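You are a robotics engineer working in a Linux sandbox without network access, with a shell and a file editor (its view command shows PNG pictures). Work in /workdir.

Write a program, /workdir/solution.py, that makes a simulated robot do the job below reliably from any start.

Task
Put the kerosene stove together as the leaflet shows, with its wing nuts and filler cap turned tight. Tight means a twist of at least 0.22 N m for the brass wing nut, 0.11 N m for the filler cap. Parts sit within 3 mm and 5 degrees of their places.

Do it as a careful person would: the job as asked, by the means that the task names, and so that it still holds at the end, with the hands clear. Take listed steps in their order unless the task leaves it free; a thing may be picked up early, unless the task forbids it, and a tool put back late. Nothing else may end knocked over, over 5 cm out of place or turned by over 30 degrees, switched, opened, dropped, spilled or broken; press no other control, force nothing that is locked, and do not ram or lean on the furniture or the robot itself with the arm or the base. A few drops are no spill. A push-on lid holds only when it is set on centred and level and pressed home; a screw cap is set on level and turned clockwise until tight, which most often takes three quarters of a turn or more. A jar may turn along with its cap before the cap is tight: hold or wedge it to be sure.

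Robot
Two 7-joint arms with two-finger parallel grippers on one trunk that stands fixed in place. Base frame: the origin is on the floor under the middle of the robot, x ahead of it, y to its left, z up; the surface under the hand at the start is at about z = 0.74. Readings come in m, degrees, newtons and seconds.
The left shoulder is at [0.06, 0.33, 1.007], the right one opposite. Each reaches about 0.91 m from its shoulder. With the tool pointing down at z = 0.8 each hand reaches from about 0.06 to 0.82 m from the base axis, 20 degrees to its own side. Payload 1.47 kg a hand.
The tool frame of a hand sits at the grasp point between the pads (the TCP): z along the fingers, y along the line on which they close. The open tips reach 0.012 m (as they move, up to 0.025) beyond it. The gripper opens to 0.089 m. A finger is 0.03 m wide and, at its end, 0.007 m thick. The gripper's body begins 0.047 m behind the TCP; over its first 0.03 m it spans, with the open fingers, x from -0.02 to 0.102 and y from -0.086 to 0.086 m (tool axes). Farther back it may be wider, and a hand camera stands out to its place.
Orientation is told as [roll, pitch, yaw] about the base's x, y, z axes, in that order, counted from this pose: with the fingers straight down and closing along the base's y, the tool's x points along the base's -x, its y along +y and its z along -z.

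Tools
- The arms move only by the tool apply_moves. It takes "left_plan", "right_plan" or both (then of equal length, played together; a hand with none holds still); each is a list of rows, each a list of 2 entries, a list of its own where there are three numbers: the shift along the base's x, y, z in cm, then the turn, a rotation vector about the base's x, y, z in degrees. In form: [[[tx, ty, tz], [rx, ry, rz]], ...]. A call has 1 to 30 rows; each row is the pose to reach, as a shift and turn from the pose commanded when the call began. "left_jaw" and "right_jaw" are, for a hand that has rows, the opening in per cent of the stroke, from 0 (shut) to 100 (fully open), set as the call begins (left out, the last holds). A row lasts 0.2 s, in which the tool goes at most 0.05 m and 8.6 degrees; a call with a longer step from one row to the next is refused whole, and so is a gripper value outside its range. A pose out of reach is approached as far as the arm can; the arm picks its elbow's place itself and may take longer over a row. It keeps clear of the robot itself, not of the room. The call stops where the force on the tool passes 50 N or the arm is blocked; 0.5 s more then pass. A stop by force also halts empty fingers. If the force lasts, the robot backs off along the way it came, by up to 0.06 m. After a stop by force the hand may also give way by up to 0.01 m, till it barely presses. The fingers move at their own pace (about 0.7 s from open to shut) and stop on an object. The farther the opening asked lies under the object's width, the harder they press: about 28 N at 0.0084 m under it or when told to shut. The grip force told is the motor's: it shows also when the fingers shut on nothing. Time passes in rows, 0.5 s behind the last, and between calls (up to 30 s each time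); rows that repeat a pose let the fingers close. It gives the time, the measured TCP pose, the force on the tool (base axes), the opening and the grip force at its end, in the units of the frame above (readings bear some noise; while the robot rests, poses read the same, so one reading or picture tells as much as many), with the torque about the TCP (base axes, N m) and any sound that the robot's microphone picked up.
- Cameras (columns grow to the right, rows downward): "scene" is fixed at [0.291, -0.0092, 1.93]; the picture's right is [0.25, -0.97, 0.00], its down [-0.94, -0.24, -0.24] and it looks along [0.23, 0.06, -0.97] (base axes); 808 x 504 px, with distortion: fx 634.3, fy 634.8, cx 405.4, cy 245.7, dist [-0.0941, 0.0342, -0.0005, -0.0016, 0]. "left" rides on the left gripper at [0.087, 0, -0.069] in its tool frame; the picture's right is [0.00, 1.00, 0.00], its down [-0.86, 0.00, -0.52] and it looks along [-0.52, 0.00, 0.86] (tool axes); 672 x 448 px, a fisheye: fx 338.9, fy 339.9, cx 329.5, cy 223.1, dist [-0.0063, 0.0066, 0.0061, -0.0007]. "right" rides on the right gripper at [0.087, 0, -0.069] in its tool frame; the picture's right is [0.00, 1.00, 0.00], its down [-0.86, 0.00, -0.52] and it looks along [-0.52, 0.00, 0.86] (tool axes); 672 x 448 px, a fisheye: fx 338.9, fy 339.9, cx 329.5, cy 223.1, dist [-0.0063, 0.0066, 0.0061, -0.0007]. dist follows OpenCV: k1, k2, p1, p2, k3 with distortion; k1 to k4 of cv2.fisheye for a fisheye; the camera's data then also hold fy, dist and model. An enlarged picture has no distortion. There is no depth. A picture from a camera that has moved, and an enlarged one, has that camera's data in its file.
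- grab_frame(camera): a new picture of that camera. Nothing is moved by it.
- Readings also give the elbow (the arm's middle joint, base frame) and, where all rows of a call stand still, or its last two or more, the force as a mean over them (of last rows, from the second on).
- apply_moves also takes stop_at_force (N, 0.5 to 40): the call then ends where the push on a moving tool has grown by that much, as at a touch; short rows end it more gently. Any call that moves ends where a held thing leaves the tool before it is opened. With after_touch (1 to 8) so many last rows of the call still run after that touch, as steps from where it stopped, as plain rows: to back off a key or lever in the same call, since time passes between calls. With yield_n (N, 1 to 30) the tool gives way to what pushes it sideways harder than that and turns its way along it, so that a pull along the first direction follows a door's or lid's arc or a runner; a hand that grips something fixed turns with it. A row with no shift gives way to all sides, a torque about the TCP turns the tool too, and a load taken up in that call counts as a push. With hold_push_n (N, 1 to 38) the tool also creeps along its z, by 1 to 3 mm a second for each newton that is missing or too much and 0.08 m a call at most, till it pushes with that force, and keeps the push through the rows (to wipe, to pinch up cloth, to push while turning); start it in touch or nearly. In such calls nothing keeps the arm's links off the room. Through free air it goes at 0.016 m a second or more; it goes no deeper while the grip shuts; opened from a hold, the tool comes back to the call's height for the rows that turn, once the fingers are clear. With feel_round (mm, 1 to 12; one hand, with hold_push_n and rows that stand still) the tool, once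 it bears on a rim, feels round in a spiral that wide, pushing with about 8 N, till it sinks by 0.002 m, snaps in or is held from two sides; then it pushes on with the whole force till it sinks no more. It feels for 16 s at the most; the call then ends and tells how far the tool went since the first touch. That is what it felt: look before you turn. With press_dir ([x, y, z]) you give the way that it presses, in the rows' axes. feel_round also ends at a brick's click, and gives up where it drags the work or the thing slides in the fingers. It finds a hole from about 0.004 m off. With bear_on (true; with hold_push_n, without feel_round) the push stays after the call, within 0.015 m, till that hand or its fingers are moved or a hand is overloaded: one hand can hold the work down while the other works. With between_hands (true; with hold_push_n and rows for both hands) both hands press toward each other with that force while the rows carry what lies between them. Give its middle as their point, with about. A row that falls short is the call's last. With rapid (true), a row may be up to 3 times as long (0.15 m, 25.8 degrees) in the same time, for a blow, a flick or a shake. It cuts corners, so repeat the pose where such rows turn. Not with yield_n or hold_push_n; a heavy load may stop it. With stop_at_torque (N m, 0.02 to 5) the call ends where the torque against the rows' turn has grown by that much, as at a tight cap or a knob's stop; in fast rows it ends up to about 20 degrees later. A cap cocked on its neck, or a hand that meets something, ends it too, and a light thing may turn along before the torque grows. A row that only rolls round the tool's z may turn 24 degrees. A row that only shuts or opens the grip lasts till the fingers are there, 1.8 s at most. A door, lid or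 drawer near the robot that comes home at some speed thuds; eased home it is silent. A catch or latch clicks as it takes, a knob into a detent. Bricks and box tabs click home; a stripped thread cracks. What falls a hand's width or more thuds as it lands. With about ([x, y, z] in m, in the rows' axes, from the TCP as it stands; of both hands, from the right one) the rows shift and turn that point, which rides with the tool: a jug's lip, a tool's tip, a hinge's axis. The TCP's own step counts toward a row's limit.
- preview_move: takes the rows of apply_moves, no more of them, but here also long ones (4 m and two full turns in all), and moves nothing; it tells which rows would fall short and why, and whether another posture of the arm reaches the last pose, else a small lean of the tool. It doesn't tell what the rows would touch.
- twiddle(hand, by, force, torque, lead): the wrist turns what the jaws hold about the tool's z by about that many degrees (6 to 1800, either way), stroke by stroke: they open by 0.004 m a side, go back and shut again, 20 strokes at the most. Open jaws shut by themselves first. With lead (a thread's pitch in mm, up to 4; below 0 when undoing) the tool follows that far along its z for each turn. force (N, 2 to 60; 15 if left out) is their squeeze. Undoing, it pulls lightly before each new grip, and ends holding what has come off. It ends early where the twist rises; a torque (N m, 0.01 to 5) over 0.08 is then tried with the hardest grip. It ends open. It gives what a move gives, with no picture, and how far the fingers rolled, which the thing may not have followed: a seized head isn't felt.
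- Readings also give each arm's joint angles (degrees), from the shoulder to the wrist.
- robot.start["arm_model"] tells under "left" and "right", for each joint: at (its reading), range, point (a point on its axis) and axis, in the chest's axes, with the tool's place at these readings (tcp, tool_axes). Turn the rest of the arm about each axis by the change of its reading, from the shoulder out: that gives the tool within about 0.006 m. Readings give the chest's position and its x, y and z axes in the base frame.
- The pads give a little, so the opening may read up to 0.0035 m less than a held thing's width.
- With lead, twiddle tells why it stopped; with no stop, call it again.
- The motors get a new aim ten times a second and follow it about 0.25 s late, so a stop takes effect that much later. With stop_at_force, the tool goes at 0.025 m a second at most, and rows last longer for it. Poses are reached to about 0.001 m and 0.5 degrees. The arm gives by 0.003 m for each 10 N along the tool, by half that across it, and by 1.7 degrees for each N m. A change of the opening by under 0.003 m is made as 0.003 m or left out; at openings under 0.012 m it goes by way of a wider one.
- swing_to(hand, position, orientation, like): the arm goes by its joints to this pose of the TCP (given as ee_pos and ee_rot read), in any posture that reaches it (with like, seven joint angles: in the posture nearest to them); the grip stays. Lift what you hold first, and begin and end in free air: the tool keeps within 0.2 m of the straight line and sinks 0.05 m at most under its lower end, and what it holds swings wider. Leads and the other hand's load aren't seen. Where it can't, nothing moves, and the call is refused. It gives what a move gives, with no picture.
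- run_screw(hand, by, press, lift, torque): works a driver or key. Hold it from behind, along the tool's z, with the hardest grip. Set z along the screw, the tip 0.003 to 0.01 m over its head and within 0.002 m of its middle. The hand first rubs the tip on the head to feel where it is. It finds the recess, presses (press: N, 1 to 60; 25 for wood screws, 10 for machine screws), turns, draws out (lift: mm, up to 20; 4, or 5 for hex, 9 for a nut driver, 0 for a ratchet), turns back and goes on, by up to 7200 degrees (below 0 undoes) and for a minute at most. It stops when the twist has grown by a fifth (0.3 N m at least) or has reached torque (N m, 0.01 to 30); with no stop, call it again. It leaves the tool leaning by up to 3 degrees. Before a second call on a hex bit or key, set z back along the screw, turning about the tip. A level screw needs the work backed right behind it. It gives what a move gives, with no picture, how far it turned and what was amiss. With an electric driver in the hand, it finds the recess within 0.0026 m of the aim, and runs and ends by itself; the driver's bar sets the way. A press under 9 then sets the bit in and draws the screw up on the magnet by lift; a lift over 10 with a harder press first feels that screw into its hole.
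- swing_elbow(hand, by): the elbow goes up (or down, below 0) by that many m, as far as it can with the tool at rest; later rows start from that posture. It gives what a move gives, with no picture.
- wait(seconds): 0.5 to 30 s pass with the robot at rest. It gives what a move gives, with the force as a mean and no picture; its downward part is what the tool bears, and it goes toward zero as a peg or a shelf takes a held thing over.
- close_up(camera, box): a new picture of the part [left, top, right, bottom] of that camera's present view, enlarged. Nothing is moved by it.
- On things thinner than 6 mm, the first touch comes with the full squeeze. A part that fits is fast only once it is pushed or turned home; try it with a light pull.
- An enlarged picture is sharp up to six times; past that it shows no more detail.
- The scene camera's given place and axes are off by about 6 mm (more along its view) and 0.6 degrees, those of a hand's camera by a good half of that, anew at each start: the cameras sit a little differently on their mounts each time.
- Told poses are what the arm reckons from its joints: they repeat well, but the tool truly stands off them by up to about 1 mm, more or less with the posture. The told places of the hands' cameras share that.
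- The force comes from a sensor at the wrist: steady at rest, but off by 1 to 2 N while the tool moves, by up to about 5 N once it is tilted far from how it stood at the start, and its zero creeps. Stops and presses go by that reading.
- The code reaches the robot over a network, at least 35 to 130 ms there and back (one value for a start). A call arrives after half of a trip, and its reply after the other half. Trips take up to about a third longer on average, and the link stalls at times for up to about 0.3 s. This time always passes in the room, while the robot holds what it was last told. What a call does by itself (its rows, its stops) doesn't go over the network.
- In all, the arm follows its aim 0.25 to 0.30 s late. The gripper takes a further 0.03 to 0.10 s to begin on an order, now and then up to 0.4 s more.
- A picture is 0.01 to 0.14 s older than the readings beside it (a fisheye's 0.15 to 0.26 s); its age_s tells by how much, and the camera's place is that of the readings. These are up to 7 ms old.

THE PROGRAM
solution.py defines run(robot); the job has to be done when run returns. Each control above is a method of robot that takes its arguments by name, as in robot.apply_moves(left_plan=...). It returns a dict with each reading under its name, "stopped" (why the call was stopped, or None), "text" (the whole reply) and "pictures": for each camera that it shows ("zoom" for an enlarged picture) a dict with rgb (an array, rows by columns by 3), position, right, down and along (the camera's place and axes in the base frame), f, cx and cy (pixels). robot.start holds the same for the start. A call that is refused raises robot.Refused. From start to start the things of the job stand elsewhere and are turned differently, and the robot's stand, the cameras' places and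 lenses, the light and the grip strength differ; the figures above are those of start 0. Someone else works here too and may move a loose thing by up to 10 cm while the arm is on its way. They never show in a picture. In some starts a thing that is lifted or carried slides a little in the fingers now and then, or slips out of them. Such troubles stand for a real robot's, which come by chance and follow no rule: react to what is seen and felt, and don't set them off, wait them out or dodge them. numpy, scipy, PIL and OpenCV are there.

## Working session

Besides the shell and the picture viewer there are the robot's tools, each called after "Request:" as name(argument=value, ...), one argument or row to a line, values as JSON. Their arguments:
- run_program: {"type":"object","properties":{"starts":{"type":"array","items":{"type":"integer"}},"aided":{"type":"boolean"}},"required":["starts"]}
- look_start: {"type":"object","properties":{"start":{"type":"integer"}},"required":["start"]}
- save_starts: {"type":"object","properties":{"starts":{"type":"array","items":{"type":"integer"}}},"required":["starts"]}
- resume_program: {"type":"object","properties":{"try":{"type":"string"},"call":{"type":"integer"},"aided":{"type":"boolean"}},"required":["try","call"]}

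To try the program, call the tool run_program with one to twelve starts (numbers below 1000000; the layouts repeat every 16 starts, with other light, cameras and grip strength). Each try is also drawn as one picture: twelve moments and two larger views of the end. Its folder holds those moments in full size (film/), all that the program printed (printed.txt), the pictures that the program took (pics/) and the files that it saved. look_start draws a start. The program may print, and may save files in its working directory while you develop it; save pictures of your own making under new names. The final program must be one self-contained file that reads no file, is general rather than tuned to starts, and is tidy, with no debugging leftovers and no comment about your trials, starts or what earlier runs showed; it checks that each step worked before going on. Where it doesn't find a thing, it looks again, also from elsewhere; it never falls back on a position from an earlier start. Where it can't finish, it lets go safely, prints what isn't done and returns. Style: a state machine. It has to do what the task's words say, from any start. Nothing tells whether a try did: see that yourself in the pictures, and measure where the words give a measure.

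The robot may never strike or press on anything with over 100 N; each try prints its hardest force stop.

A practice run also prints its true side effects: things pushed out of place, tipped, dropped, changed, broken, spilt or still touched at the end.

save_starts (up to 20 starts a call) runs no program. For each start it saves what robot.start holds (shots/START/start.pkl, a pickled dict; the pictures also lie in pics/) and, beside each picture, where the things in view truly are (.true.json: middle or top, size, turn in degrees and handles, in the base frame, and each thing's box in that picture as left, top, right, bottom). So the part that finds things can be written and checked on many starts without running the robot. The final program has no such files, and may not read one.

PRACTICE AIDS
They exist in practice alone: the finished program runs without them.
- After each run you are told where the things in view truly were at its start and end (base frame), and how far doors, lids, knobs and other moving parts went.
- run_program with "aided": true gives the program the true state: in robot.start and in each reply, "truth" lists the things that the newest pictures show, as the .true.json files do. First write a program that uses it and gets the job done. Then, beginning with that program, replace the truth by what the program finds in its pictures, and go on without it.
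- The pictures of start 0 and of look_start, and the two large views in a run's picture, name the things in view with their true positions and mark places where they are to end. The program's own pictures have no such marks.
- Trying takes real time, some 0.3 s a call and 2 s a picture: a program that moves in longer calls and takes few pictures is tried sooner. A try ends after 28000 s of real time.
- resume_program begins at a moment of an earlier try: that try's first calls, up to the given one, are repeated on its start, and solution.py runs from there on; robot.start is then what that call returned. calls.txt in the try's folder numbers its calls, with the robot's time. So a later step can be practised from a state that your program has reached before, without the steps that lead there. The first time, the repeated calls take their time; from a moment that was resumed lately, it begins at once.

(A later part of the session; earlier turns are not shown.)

View /tmp/m.png

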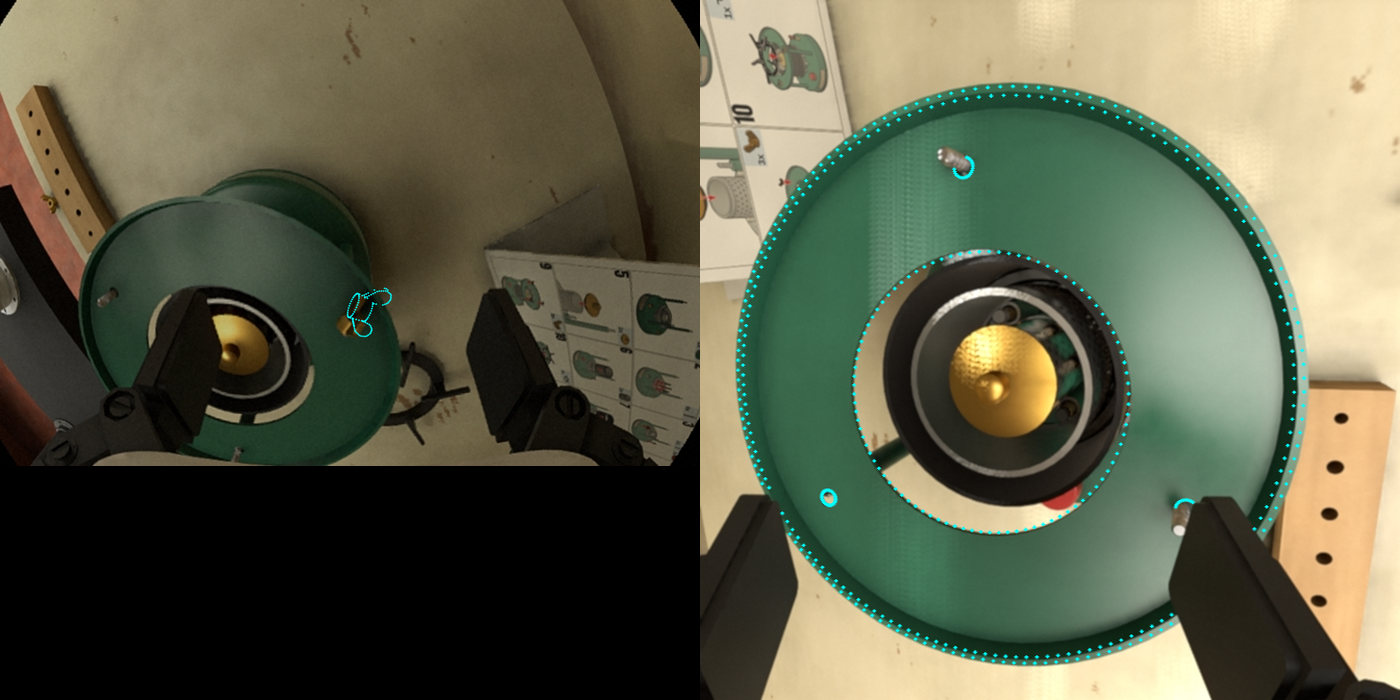

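```bash
cd /workdir && wc src/* && cat src/g_task.py
```

```text
   341   1684  13544 src/a_geometry.py
   326   2229  15407 src/b_parts.py
   480   3384  26017 src/c_vision.py
   227   1338  11747 src/d_arm.py
   160    885   7540 src/e_bench.py
   319   2097  18819 src/f_planner.py
   558   2997  27613 src/g_task.py
  2411  14614 120687 total


# ----------------------------------------------------------------------------------------------- the job

WORKSPACE = ((0.16, -0.62), (0.92, 0.74))
STATIONS = (((20, 0.42, 20), (15, 0.62, 35), (-25, 0.62, 35), (-45, 0.44, 20), (-10, 0.40, 15)),
            ((24, 0.35, 5), (15, 0.53, 25), (-5, 0.68, 30), (-42, 0.62, 25), (-30, 0.34, 5)))
PARTS = {"tank": 1, "plate": 1, "pan ring": 1, "chimney": 1, "wide sleeve": 1, "narrow sleeve": 1, "spreader": 1,
         "rack": 1, "cap": 1, "dipstick": 1, "nut": 3, "wick": 6}
PECKS = [(0, 0)] + [polar(radius * MM, heading + side) for radius, headings in
                    ((1.7, (0, 60, 120)), (3, (30, 150, 90)), (4.5, (0,))) for heading in headings for side in (0, 180)]
PATIENCE = 8


class State(Enum):
    SURVEY = "survey"
    SEEK = "seek"
    PLAN = "plan"
    FETCH = "fetch"
    PICK = "pick"
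    SLIDE = "slide"
    AIM = "aim"
    INSERT = "insert"
    RELEASE = "release"
    CHECK = "check"
    TIGHTEN = "tighten"
    RECOVER = "recover"
    FINISH = "finish"
    END = "end"


class Builder:
    """The state machine. Each state is a method that gives the next state or raises Trouble."""

    def __init__(self, robot):
        self.link = Link(robot)
        self.arms = [Arm(self.link, side) for side in ("left", "right")]
        self.bench = Bench(self.arms)
        self.planner = Planner(self.bench)
        self.seats = list(LEAFLET)
        self.surveyed = False
        self.placed = None
        self.errand = None
        self.lost = None
        self.scans = 0
        self.setbacks = 0
        self.rounds = 0
        self.misses = 0

    def run(self, state=State.SURVEY):
        while state is not State.END:
            try:
                state = getattr(self, state.value)()
            except Trouble as trouble:
                print(f"Setback: {trouble}.")
                self.setbacks += 1
                if state in (State.FETCH, State.PICK, State.AIM, State.INSERT):
                    self.planner.failures.append(self.errand)
                state = State.RECOVER if self.setbacks < PATIENCE + 3 else State.FINISH

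    # Looking

    def survey(self):
        """Looks over the table with both hands, sets their cameras right on the tank and finds the parts."""
        for arm in self.arms[::-1]:
            arm.rise(max(0.0, 1.12 - arm.aim[2, 3]))
        for arm in sorted(self.arms, key=lambda arm: -arm.outward * arm.aim[1, 3]):
            arm.swing(arm.rest_pose)
        views = self.scan()
        found = search("tank", *LOOKS["tank"], sum(views.values(), []), [], WORKSPACE)
        if not found:
            raise Trouble("the tank isn't to be seen")
        self.bench.things = [found[0][1]]
        for arm in self.arms[::-1]:
            self.calibrate(arm, views[arm])
        self.discover(sum(views.values(), []), WORKSPACE)
        self.bench.stake_out(footprint(*self.bench.things))
        self.surveyed = True
        return State.SEEK

    def scan(self):
        """Each hand's views of the whole table, from other places than the time before."""
        views, stations = {arm: [] for arm in self.arms}, STATIONS[self.scans % len(STATIONS)]
        self.scans += 1
        for arm in self.arms:
            for heading, radius, pitch in stations:
                self.bench.travel(arm, arm.round_shoulder(heading, radius, 1.10, pitch), STROKE)
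                views[arm].append(arm.look())
            if arm.white is None:
                arm.white = table_colour(views[arm])
            for view in views[arm]:
                view.white = arm.white
        return views

    def calibrate(self, arm, views):
        """Finds how the hand's camera sits on its mount from views of the tank from several sides."""
        tank = self.bench.tank
        poses, leans = self.bench.viewpoints(arm, tank.middle, np.array([0.26, 0.32]) + 0.03 * (self.setbacks % 2))
        poses = poses[(leans < 52) & (poses[:, 2, 3] > HEADROOM)]
        close = []
        if len(poses):
            turns = Rotation.from_matrix(poses[:, :3, :3])
            spins = arm.joints(poses)[0][:, 6]
            chosen = [int(np.argmin(spins))]
            for _ in range(3):
                chosen.append(int(np.argmax(np.min([(turns * turns[index].inv()).magnitude() for index in chosen], 0))))
            for index in sorted(set(chosen), key=lambda index: spins[index]):
                self.bench.travel(arm, poses[index])
                close.append(arm.look(tank.edges))
        pose, mount, match = fit_mount(tank, close + clearest(views, tank.middle + (0, 0, 0.01), []), [], arm.mount)
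        if match.share < max(SEEN, CLEAR - 0.05 - 0.1 * self.setbacks):
            raise Trouble(f"the {arm.side} camera doesn't show the tank clearly")
        tank.pose, arm.mount = pose, mount
        for view in views:
            view.pose = view.told @ mount

    def missing(self, kind):
        return PARTS[kind] - len(self.bench.all(kind))

    def discover(self, views, window):
        """Adds the missing parts that the views show within the window; in doubt a close look decides.

        Once the work is under way, a part may also have fallen over.
        """
        for kind in filter(self.missing, PARTS):
            found = [entry for looks in LOOKS[kind] if self.surveyed or looks.slant == LIES[kind][0].slant
                     for entry in search(kind, looks, views, self.bench.things, window, self.missing(kind))]
            for score, thing in sorted(found, key=lambda entry: -entry[0])[:self.missing(kind) + 3]:
                astray = outside(self.bench.outline, thing.position) > (0.15 if self.surveyed else 0.3)
                if self.missing(kind) and not astray and (score >= SURE and not self.surveyed or self.confirm(thing)):
                    self.bench.things.append(thing)

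    def confirm(self, thing):
        """Whether close looks show the thing about where it seems to be; notes how it lies there."""
        views = self.look_round(thing.middle, (0.2, 0.26, 0.34), thing.skin, 2)
        thing.pose = find_lie(thing, views, self.bench.things)[0]
        matches = [fit_at_rest(thing, [view], self.bench.things)[1] for view in views]
        poorest = min((match.share for match in matches if match.shown >= 15), default=0)
        return poorest >= PLAIN and not overlaps(thing, self.bench.things)

    def take_stock(self, rack):
        """Looks at the rack from near by, and notes the wicks in it."""
        for wick in self.bench.contents(rack):
            self.bench.forget(wick)
        views = self.look_round(rack.position, points=np.vstack([rack.edges, rack.edges + (0, 0, 0.04)]))
        rack.pose = find_near(rack, views, self.bench.others(rack))[0]
        for wick in wicks_in(rack, views, self.bench.things)[:self.missing("wick")]:
            self.bench.things.append(wick)
            self.bench.holders[wick] = rack
        self.discover(views, around(rack.position, 0.17))

    def seek(self):
        """Looks for missing parts: in the rack, round the place where one was lost, then over the whole table."""
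        for rack in self.bench.all("rack") if self.missing("wick") else []:
            self.take_stock(rack)
        if self.lost and self.missing(self.lost.kind):
            place = self.lost.spot[:3, 3]
            self.discover(self.look_round(place), around(place, 0.2))
            if self.missing(self.lost.kind) and self.confirm(self.lost):
                self.bench.things.append(self.lost)
        self.lost = None
        if any(map(self.missing, PARTS)):
            views, outline = sum(self.scan().values(), []), self.bench.outline
            self.forget_the_absent(views)
            self.discover(views, (outline.min(0) - 0.15, outline.max(0) + 0.15))
        return State.PLAN

    def forget_the_absent(self, views):
        for thing in self.bench.others(self.bench.tank, *self.bench.holders):
            others = self.bench.others(thing, *self.bench.contents(thing))
            match = fit_at_rest(thing, clearest(views, thing.top, others), others)[1]
            if match.share < SEEN / 2 and match.shown >= 20:
                self.bench.forget(thing)

    def look_round(self, point, distances=(0.32, 0.4), points=None, count=3):
        """Views of a place from different sides, enlarged to the points if any are given."""
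        return [arm.look(points, 0.015) for arm in itertools.islice(self.outlooks(point, distances), count)]

    def outlooks(self, point, distances):
        """Takes the nearer hand to one pose after another that shows the point from above; gives the hand at each."""
        arm = min(self.arms, key=lambda arm: length(arm.shoulder - point))
        poses, leans = self.bench.viewpoints(arm, point, distances)
        blockers = [thing for thing in self.bench.things if thing.distance(point[None])[0] > MM]
        leans = leans + 30 * hidden(point, (poses @ CAMERA)[:, :3, 3], blockers)
        poses = poses[leans < max(35, leans.min(initial=90) + 10)]
        eyes, chosen = (poses @ CAMERA)[:, :3, 3], []
        for _ in range(min(4, len(poses))):
            apart = np.min([length(eyes - eyes[index]) for index in chosen] or [-length(eyes - point)], 0)
            chosen.append(int(np.argmax(apart)))
            try:
                self.bench.travel(arm, poses[chosen[-1]], STROKE)
            except NoWay:
                continue
            yield arm

    def locate(self, thing, view):
        """Where the view shows a thing, which may have been moved with all that is on it; or None."""
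        parts = self.bench.contents(thing)
        whole, others = thing.joined(parts), self.bench.others(thing, *parts)
        pose, match = fit(whole, [view], others, reaches=COARSE)
        if match.share < SEEN and thing.kind == "tank":
            pose, match = search_stove(whole, [thing, *parts], view, others)
        if match.share >= SEEN:
            return pose
        if match.shown < 20:
            return None
        looks = min(LOOKS[thing.kind], key=lambda looks: abs(looks.slant - lean(thing.pose)))
        for score, found in search(thing.kind, looks, [view], others, around(thing.position, 0.13)):
            if score >= SURE:
                turn = bearing(found.pose[:3, 0]) - bearing(thing.pose[:3, 0])
                return found.pose @ frame(yaw=wrap(turn, thing.shape.period or 360) - turn)
        return None

    def review(self, view, point):
        """Checks the things round the point against the view; tells whether one of them stands elsewhere."""
        moved = False
        for thing in self.bench.others(*self.bench.holders):
            if length(thing.position[:2] - point[:2]) < 0.12 + thing.shape.radius and view.inside(view.project(thing.middle)):
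                pose = self.locate(thing, view)
                if pose is not None and length(thing.at(pose).middle - thing.middle) > 6 * MM:
                    print(f"The {thing.kind} stands elsewhere now.")
                    self.bench.put(thing, pose)
                    moved = True
        return moved

    def lose(self, thing):
        self.lost = thing
        self.bench.forget(thing)

    # Moving parts

    def plan(self):
        self.rounds += 1
        if not self.seats or self.setbacks >= PATIENCE or self.rounds > 5 * PATIENCE:
            return State.FINISH
        if not self.placed and not self.bench.loose(self.seats[0].kind):
            print(f"Looking again for the {self.seats[0].kind}.")
            self.setbacks += 1
            return State.SEEK
        first = self.planner.fetch_tank_near()
        if self.placed and not first:
            return State.TIGHTEN
        self.errand = first or self.planner.next_errand(self.seats[0])
        if self.errand.seat is not ON_THE_TABLE:
            self.errand.goal = inverse(self.bench.tank.pose) @ self.errand.goal
        self.misses = 0
        return State.FETCH

    @property
    def target(self):
        """Where the errand's part is to go; a seat goes along with the tank."""
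        return self.errand.goal if self.errand.seat is ON_THE_TABLE else self.bench.tank.pose @ self.errand.goal

    def fetch(self):
        """Takes the hand over the part and looks where it really is."""
        thing, arm, grip = self.errand.thing, self.errand.arm, self.errand.grip
        self.bench.travel(arm, shifted(thing.pose @ grip.pose, z=grip.lift), grip.opening)
        if self.review(arm.look(), thing.position):
            return State.PLAN
        pose, match = find_near(thing, [arm.look(thing.skin)], self.bench.others(thing))
        if match.share < SEEN:
            self.lose(thing)
            raise Trouble(f"the {thing.kind} isn't where it was")
        shift, turn = step_between(thing.pose, pose)
        self.bench.put(thing, pose)
        return State.PICK if length(shift) < 6 * MM and length(turn) < 12 else State.PLAN

    def pick(self):
        thing, arm, grip = self.errand.thing, self.errand.arm, self.errand.grip
        goal = thing.pose @ grip.pose
        before = goal @ frame((0, 0, -grip.thrust))
        arm.line_up(shifted(before, z=grip.lift))
        arm.touch(before, shifted(goal, z=-grip.sink))
        if arm.aim[2, 3] > goal[2, 3] + 2.5 * MM:
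            raise Trouble(f"the hand met something on its way down to the {thing.kind}")
        arm.set_jaws(0)
        if abs(arm.opening - grip.width) > min(LOOSE, grip.tolerance * (1 + self.setbacks)):
            raise Trouble(f"the fingers didn't close on the {thing.kind} as they should")
        held = inverse(arm.pose) @ thing.pose
        held[1, 3] = inverse(grip.pose)[1, 3]
        arm.load = Load(thing, held, grip, held)
        if grip.draws:
            return State.SLIDE
        stopped = arm.follow([shifted(arm.aim, z=grip.lift * share) for share in (0.05, 0.15, 0.3, 0.5, 0.75, 1, 1)])
        if not arm.holding:
            arm.load = None
            self.lose(thing)
        if stopped or not arm.load:
            raise Trouble(f"the {thing.kind} didn't come up with the hand")
        self.bench.holders.pop(thing, None)
        return State.AIM

    def slide(self):
        """Draws a thing along the table, and looks how it has swung about the fingers."""
        thing, arm = self.errand.thing, self.errand.arm
        load, arm.load = arm.load, None
        stopped = arm.follow(drawn(arm.aim @ load.pose, self.target) @ inverse(load.pose), stop_at_force=25)
        self.bench.put(thing, shifted(self.target, *(arm.pose @ load.pose - self.target)[:2, 3]))
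        pads = frame((arm.pose @ frame((0, 0, 11 * MM)))[:3, 3])
        arm.set_jaws(load.grip.opening)
        arm.rise(load.grip.lift)
        view, others = arm.look(), self.bench.others(thing, *self.bench.contents(thing))
        pose, match = find_near(best_place(thing, [view], others, span(-45, 45, 0.5), about=pads), [view], others)
        pose = pose if match.share >= SEEN else self.locate(thing, view)
        if pose is not None:
            self.bench.put(thing, pose)
        if stopped:
            raise Trouble(f"the {thing.kind} wouldn't slide ({stopped})")
        return State.PLAN

    def aim(self):
        """Carries the part over its place, and looks how it sits in the fingers and where the tank stands."""
        thing, arm, seat = self.errand.thing, self.errand.arm, self.errand.seat
        clear = max(seat.hover, 236 - seat.level) if seat is not ON_THE_TABLE else seat.hover
        heights = np.linspace(clear, seat.hover, 8) * MM
        above = [shifted(self.target @ inverse(arm.load.pose), z=height) for height in heights]
        self.bench.travel(arm, next((pose for pose in above if arm.room(pose) > 2), above[-1]))
        thing.pose = arm.pose @ arm.load.pose
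        if seat is not ON_THE_TABLE:
            self.look_at_stove(arm.look())
            self.bench.move(arm, shifted(self.target @ inverse(arm.load.pose), z=seat.hover * MM))
        thing.pose = arm.pose @ arm.load.pose
        mouth = thing.at(shifted(self.target, z=seat.entry * MM))
        view = arm.look(np.vstack([thing.skin, mouth.skin]))
        if not (self.look_at_load(arm, view) or seat is ON_THE_TABLE) or not arm.holding:
            raise Trouble(f"the {thing.kind} isn't to be seen in the fingers")
        if seat is not ON_THE_TABLE:
            self.look_at_guide(seat, view)
        return State.INSERT

    def look_at_load(self, arm, view):
        """Notes how the part sits in the fingers; tells whether the view shows it there."""
        thing = arm.load.thing
        pads = arm.pose @ frame((0, 0, fingertip(arm.opening) - 6 * MM))
        pose, match = find_held(thing.at(arm.pose @ arm.load.taken), view, self.bench.others(thing), pads)
        if match.share >= SEEN:
            thing.pose, arm.load.pose = pose, inverse(arm.pose) @ pose
        return match.share >= SEEN

    def look_at_stove(self, view):
        """Notes where the tank stands; it is trouble if that is far from where it stood."""
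        tank = self.bench.tank
        pose = self.locate(tank, view)
        if pose is None:
            raise Trouble("the tank isn't to be seen")
        shift, turn = step_between(tank.pose, pose)
        self.bench.put(tank, pose)
        if length(shift) > 15 * MM or length(turn) > 8:
            raise Trouble("the tank was moved")

    def look_at_guide(self, seat, view):
        """Notes more exactly where the stove stands, by that part of it which guides the next one."""
        tank, guide = self.bench.tank, self.bench.all(seat.guide)[0]
        pose, match = fit(guide, [view], self.bench.others(guide), (2 * MM, 2 * MM, 0.1 * MM, 0.03, 0.03, 0.1))
        if match.share >= SEEN:
            self.bench.put(tank, shifted(tank.pose, *pose[:2, 3] - guide.position[:2]))

    def insert(self):
        """Lowers the part by feel; where it lands on a rim, tries again a little to the side."""
        thing, arm, seat = self.errand.thing, self.errand.arm, self.errand.seat
        home = self.target @ inverse(arm.load.pose)
        if self.planner.effort(arm, shifted(home, z=seat.rest + 5 * MM)[None], arm.opening, 0, [], 75)[0] == np.inf:
            raise Trouble(f"the {thing.kind} sits so askew that the hand can't set it right")
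        end = -3 if seat.drop is None else seat.drop
        for peck in PECKS @ frame(yaw=-arm.yaw)[:2, :2]:
            arm.line_up(shifted(home, *peck, (seat.entry + 6) * MM))
            touched = (arm.touch(shifted(home, *peck, max(end + 1, seat.entry - 6) * MM), step=2 * MM)
                       or arm.touch(shifted(home, *peck, end * MM)))
            if not arm.holding:
                raise Trouble(f"the {thing.kind} slipped out of the fingers")
            if not touched or arm.pose[2, 3] - home[2, 3] < seat.inside * MM:
                return State.RELEASE
            arm.go(shifted(arm.aim, z=home[2, 3] + (seat.entry + 6) * MM - arm.aim[2, 3]), step=0.015)
        raise Trouble(f"the {thing.kind} doesn't go into its place")

    def release(self):
        thing, arm, seat = self.errand.thing, self.errand.arm, self.errand.seat
        arm.set_jaws(arm.load.grip.release)
        arm.load = None
        thing.pose = shifted(self.target, z=seat.thread.slack * MM if seat.thread else 0)
        arm.rise(min(0.06, seat.hover * MM - seat.rest))
        if seat is not ON_THE_TABLE:
            self.bench.holders[thing] = self.bench.tank
            return State.CHECK
        if abs(lean(thing.pose) - lie_of(thing).slant) < 3:
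            return State.PLAN
        self.lose(thing)
        return State.SEEK

    def check(self):
        """Looks whether the part sits in its place, from other sides too if the first view leaves a doubt."""
        thing, arm, seat = self.errand.thing, self.errand.arm, self.errand.seat
        view = arm.look(thing.skin)
        self.look_at_guide(seat, view)
        seated = self.shows_seated(view, thing, seat)
        for arm in [] if seated else self.outlooks(thing.top, (0.22, 0.28, 0.34)):
            self.look_at_stove(arm.look())
            seated = self.shows_seated(arm.look(thing.skin), thing, seat)
            if seated:
                break
        if not seated:
            self.lose(thing)
            raise Trouble(f"the {thing.kind} doesn't sit in its place")
        if seat.thread:
            self.placed = thing
        else:
            self.tick_off()
        return State.PLAN

    def shows_seated(self, view, thing, seat):
        spread = (0.7 * MM, 0.7 * MM, 3 * MM, 1.5, 1.5, 5)
        pose, match = fit(thing, [view], self.bench.others(thing), spread, reaches=COARSE)
        shift = thing.at(pose).middle - thing.middle
        return (match.share >= PLAIN and match.count >= 12 and length(shift[:2]) < 3 * MM
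                and abs(shift[2]) < (8 if seat.thread else 3) * MM)

    def tick_off(self):
        print(f"Done: {self.seats.pop(0).kind}.")
        self.placed, self.setbacks, self.rounds = None, 0, 0

    # Screwing

    def tighten(self):
        """Screws the cap or a nut down stroke by stroke until the wrist feels that it is tight."""
        thing, seat = self.placed, self.seats[0]
        thread, home = seat.thread, TABLE + seat.level * MM
        tips = thread.tips * MM + fingertip(8 * MM if thread.winged else 2 * thing.shape.radius)

        def tool(yaw, rise=0.0):
            return tool_pose(thing.position + (0, 0, tips + rise), yaw=yaw)

        def first_yaw():
            return high - (high - bearing(thing.pose[:3, 0])) % 180 if thread.winged else high

        arm, high, low = self.planner.turning_room(thing, tool(0, 2 * MM)[:3, 3], thread)
        sightings = []
        for yaw in (max(low, high - 180), high):
            self.bench.travel(arm, tool(yaw, 0.025), thread.wide * MM)
            sightings.append(self.look_at_screw(arm, thing, seat))
        thing.pose = frame((*np.mean(sightings, 0)[:2, 3], thing.position[2]), yaw=bearing(sightings[-1][:3, 0]))
        clearing = 2.5 * MM if thread.winged else 0
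        self.bench.move(arm, tool(first_yaw(), 0.025))
        if arm.touch(tool(first_yaw(), clearing)):
            raise Trouble(f"the hand met something on its way down to the {thing.kind}")
        left, highest = 360 * (thing.position[2] - home) / (thread.pitch * MM), home + (thread.slack + 2) * MM
        zero = arm.reading("wrist_torque")[2]
        for stroke in itertools.count():
            start = first_yaw()
            arm.set_jaws(thread.shut * MM)
            if thread.winged and (stroke % 4 == 0 or left < 360):
                arm.touch(tool(start, -6 * MM))
                highest = np.clip(arm.pose[2, 3] - tips + 0.7 * MM, home - MM, highest)
                thing.pose = shifted(thing.pose, z=highest - thing.position[2])
            tight, angle = self.screw_in(arm, tool(start, 0 if thread.winged else -0.5 * MM), min(start - low, 190),
                                         left - 360, zero, thread.torque)
            arm.set_jaws(thread.wide * MM)
            sunk = min(thread.pitch * MM * angle / 360, max(0.0, thing.position[2] - home))
            thing.pose = frame(thing.position - (0, 0, sunk), yaw=start - angle + 9)
            left -= max(angle, 30)
            if tight or left < -1080:
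                break
            if arm.roll(tool(start - angle, clearing), start - angle - first_yaw(), 22):
                raise Trouble(f"the hand was stopped while turning back over the {thing.kind}")
        arm.rise(0.04)
        if not tight:
            raise Trouble(f"the {thing.kind} turns without getting tight")
        if thing.position[2] > home + 3 * MM:
            raise Trouble(f"the {thing.kind} jams before it is down")
        self.tick_off()
        return State.PLAN

    def look_at_screw(self, arm, thing, seat):
        """Where one view shows the cap or nut; the camera's errors cancel in two views from opposite sides."""
        if self.setbacks:
            self.look_at_stove(arm.look())
        view = arm.look(thing.skin, 0.02)
        self.look_at_guide(seat, view)
        poses = thing.pose @ frame(yaw=np.arange(0, thing.shape.period or 1, 15))
        spread = (1.5 * MM, 1.5 * MM, (0.5 + 2 * bool(self.setbacks)) * MM, 0.5, 0.5, 10)
        pose, match = best_fit(thing, poses, [view], self.bench.others(thing), spread)
        return pose if match.share >= SEEN else thing.pose

    @staticmethod
    def screw_in(arm, start, limit, free, zero, torque):
        """Turns clockwise up to the limit: fast through the free angle, then slowly, and in steps once the twist grows.

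        Gives whether the twist got to the torque or stayed near it for long, and the angle turned.
        """
        angle, wary, firm = 0.0, 0, 0
        while angle < limit - 1:
            if wary:
                step, pace, options = 1.6, 2, {}
            elif angle < free - 10:
                step, pace, options = min(limit, free) - angle, 22, {"stop_at_torque": 0.15}
            else:
                step, pace, options = min(limit - angle, 26), 2, {"stop_at_torque": 0.12}
            stopped = arm.roll(start @ frame(yaw=angle), step, pace, **options)
            if length(arm.reading("ft_force")) > 25:
                raise Trouble("the hand is blocked while turning")
            angle += max(1, wrap(tool_angles(start)[2] - angle - step / 2 - arm.yaw) + step / 2) if stopped else step
            felt = arm.reading("wrist_torque")[2] - zero
            firm += felt > 0.7 * torque
            if felt >= torque or firm > 16:
                return True, angle
            wary = 6 if felt > 0.08 or (stopped and options) else max(0, wary - 1)
        return False, angle

    # Getting out of trouble

    def recover(self):
        """Takes the hands away from the work, and tries the errand again or puts the part down."""
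        for arm in self.arms:
            if arm.load and not arm.holding:
                arm.load.thing.pose = arm.pose @ arm.load.pose
                self.lose(arm.load.thing)
                arm.load = None
            if not arm.load and not arm.is_at(arm.rest_pose):
                arm.set_jaws(min(STROKE, arm.opening + 10 * MM))
            if arm.aim[2, 3] < HEADROOM + 0.1:
                arm.rise(0.06)
        if not self.surveyed:
            return State.SURVEY
        arm = next((arm for arm in self.arms if arm.load), None)
        if not arm:
            return State.SEEK if self.lost else State.PLAN
        self.misses += 1
        if self.setbacks >= PATIENCE or (self.misses >= 2 and arm.load.thing.kind != "wick"):
            self.errand = self.planner.set_down(arm) or self.errand
        return State.AIM

    def finish(self):
        """Puts down whatever is still held, takes the hands clear and tells what isn't done."""
        for step in (self.take_aside, self.let_go, self.bench.park):
            for arm in self.arms:
                try:
                    step(arm)
                except Trouble as trouble:
                    print(f"Setback: {trouble}.")
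        left = ", ".join(seat.kind for seat in self.seats)
        print(f"Not done: {left}." if left else "The stove is put together.")
        return State.END

    def take_aside(self, arm):
        errand = arm.load and self.planner.set_down(arm)
        if errand:
            self.bench.travel(arm, shifted(errand.goal @ inverse(arm.load.pose), z=errand.grip.lift))

    @staticmethod
    def let_go(arm):
        load, arm.load = arm.load, None
        if load:
            arm.touch(shifted(arm.aim, z=TABLE - arm.aim[2, 3]))
            arm.set_jaws(load.grip.release)
            arm.rise(load.grip.lift)


def run(robot):
    Builder(robot).run()
```

```bash
cd /workdir && cat src/e_bench.py
```

```text
# ------------------------------------------------------------------------------------ the table and paths

ROOMY = 0.03
HEADROOM = TABLE + 0.265


def hull(points):
    return cv2.convexHull(points[:, :2].astype(np.float32))[:, 0]


def footprint(*things):
    return hull(np.vstack([thing.skin for thing in things]))


def outside(outline, point):
    """How far the point lies outside the outline; inside it is below zero."""
    return -cv2.pointPolygonTest(outline, (float(point[0]), float(point[1])), True)


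def gap(one, other):
    return min(outside(outline, point) for outline, points in ((one, other), (other, one)) for point in points)


class Bench:
    """What stands where, and the ways round it.

    The parts' common outline lies on the table, and neither the leaflet nor a wall stands within it.
    """

    def __init__(self, arms):
        self.arms = arms
        self.things = []
        self.holders = {}
        self.stake_out(np.float32([(0.1, -0.3), (0.7, -0.3), (0.7, 0.4), (0.1, 0.4)]))

    def stake_out(self, outline):
        """Notes the outline, and how far back and to the sides the hands may go."""
        xs, ys = np.linspace(outline, np.roll(outline, 1, 0), 30).reshape(-1, 2).T
        self.outline, self.across = outline, span(ys.min(), ys.max(), 0.02)
        self.back = np.where(np.abs(ys - self.across[:, None]) < 0.15, xs, 0).max(1) + 0.09
        self.sides = min(ys.min() - 0.22, -0.6), max(ys.max() + 0.22, 0.6)

    def all(self, kind):
        return [thing for thing in self.things if thing.kind == kind]

    @property
    def tank(self):
        return self.all("tank")[0]

    def others(self, *left_out):
        return [thing for thing in self.things if thing not in left_out]

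    def contents(self, holder):
        return [part for part in self.holders if self.holders[part] is holder]

    def put(self, thing, pose):
        """Notes a thing's pose; what sits in or on it goes along."""
        for part in self.contents(thing):
            part.pose = pose @ inverse(thing.pose) @ part.pose
        thing.pose = pose

    def loose(self, kind):
        return [thing for thing in self.all(kind) if self.holders.get(thing) is not self.tank]

    def forget(self, thing):
        for part in (*self.contents(thing), thing):
            self.things.remove(part)
            self.holders.pop(part, None)

    def clearance(self, poses, opening, obstacles, load=None):
        """How near the hand and its load come to anything at each pose; only the fingertips may near the table."""
        skin = hand_shape(opening).skin
        body = np.flatnonzero(skin[:, 2] < -0.015)
        if load:
            shape = load.thing.shape
            skin = np.vstack([skin, carry(load.pose, shape.skin[::max(1, len(shape.skin) // 600)])])
        points = carry(poses, skin)
        x, y, z = np.moveaxis(points, -1, 0).copy()
        nearest = np.maximum(np.interp(y, self.across, self.back) - x, z - HEADROOM).clip(max=ROOMY)
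        nearest = np.minimum(nearest, np.minimum(y - self.sides[0], self.sides[1] - y)) - (z < TABLE - 2 * MM)
        for thing in obstacles:
            low, high = thing.extent(ROOMY)
            near = (z < high[2]) & (y > low[1]) & (y < high[1]) & (x > low[0]) & (x < high[0])
            if near.any():
                nearest[near] = np.minimum(nearest[near], thing.distance(points[near], ROOMY))
        nearest[:, body] = np.minimum(nearest[:, body] - 2.5 * MM * (nearest[:, body] < ROOMY), z[:, body] - TABLE - 8 * MM)
        return nearest.min(-1)

    def obstacles(self, arm):
        return self.others(arm.load and arm.load.thing) + [other.hand() for other in self.arms if other is not arm]

    @staticmethod
    def route(arm, ends, clearance):
        """The rows of a way from one end to the other, up, across and down, or None if none is free."""
        slack, tightest = clearance(ends), min(0, arm.room(ends).min() - 1)

        def ways():
            low, high = np.sort(ends[:, 2, 3])
            if length(ends[1, :2, 3] - ends[0, :2, 3]) < 0.05:
                yield ends
            for height, room in itertools.product([*np.arange(high, 1.24, 0.035), *span(high, low, 0.05)[1:]], (2, 15)):
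                climbs = [[arm.within_reach(shifted(end, z=share * max(0, height - end[2, 3])), share * room)
                           for share in (0.25, 0.5, 0.75, 1)] for end in ends]
                across = arm.swept(np.array([climb[-1] for climb in climbs]), 0.15, 40)[:-1]
                yield np.array([ends[0], *climbs[0], *(arm.within_reach(pose, room) for pose in across),
                                *climbs[1][::-1], ends[1]])

        for way in ways():
            poses = arm.swept(way, 0.015, 6)
            allowed = [room + 0.2 * (length(shifts[:, :2]) + 2 * MM * length(turns))
                       for room, (shifts, turns) in zip(slack, (step_between(poses, end) for end in ends))]
            needed = np.minimum(np.min(allowed, 0), ROOMY) - 3 * MM
            if arm.room(poses).min() >= tightest and all(
                    (clearance(poses[part::4]) >= needed[part::4]).all() for part in range(min(4, len(poses)))):
                pace = arm.load.grip.pace if arm.load else 1
                return arm.swept(way, 0.04 * pace, 8 * pace)
        return None

    def move(self, arm, goal, opening=None):
        """Takes the hand, and what it holds, to the goal, if need be by way of its rest pose."""
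        widest, obstacles = max(arm.opening, opening or 0), self.obstacles(arm)
        for stops in ([arm.aim, goal], [arm.aim, arm.rest_pose, goal]):
            legs = [self.route(arm, np.array(ends), lambda poses: self.clearance(poses, widest, obstacles, arm.load))
                    for ends in zip(stops, stops[1:])]
            if all(leg is not None for leg in legs):
                stopped = arm.follow(np.vstack([*legs, goal[None]]), opening)
                if stopped:
                    raise Trouble(f"the {arm.side} hand was stopped on its way ({stopped})")
                return
        raise NoWay(f"the {arm.side} hand has no free way")

    def park(self, arm):
        if not arm.is_at(arm.rest_pose):
            self.move(arm, arm.rest_pose)

    def travel(self, arm, goal, opening=None):
        """Moves one hand, with the other one out of the way.

        Rows may twist the shoulder where the upper arm passes upright, so from rest it leans over by a swing.
        """
        for other in self.arms:
            if other is not arm:
                self.park(other)
        if not arm.reaches_as_it_is(shifted(goal, z=0.1)) if arm.load else arm.twisted or arm.is_at(arm.rest_pose):
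            self.park(arm)
            arm.swing(arm.round_shoulder(0, 0.53 if arm.joints(goal)[0][1] > 0 else 0.31, REST_HEIGHT))
        self.move(arm, goal, opening)

    def viewpoints(self, arm, point, distances):
        """Free poses from which the hand's camera faces the point, with the camera's lean from upright for each."""
        grid = np.array(list(itertools.product(range(0, 360, 20), (-15, 0, 15, 30, 45), (-25, 0, 25), distances)))
        poses = tool_pose((0, 0, 0), grid[:, 2], grid[:, 1], grid[:, 0])
        cameras = poses @ CAMERA
        poses[:, :3, 3] = point - grid[:, 3:] * cameras[:, :3, 2] - cameras[:, :3, 3]
        poses = poses[(arm.room(poses) > 8) & (poses[:, 2, 3] > TABLE + 0.14)]
        if len(poses):
            poses = poses[self.clearance(poses, arm.opening, self.obstacles(arm)) >= ROOMY]
        return poses, tilt(poses @ CAMERA)
```

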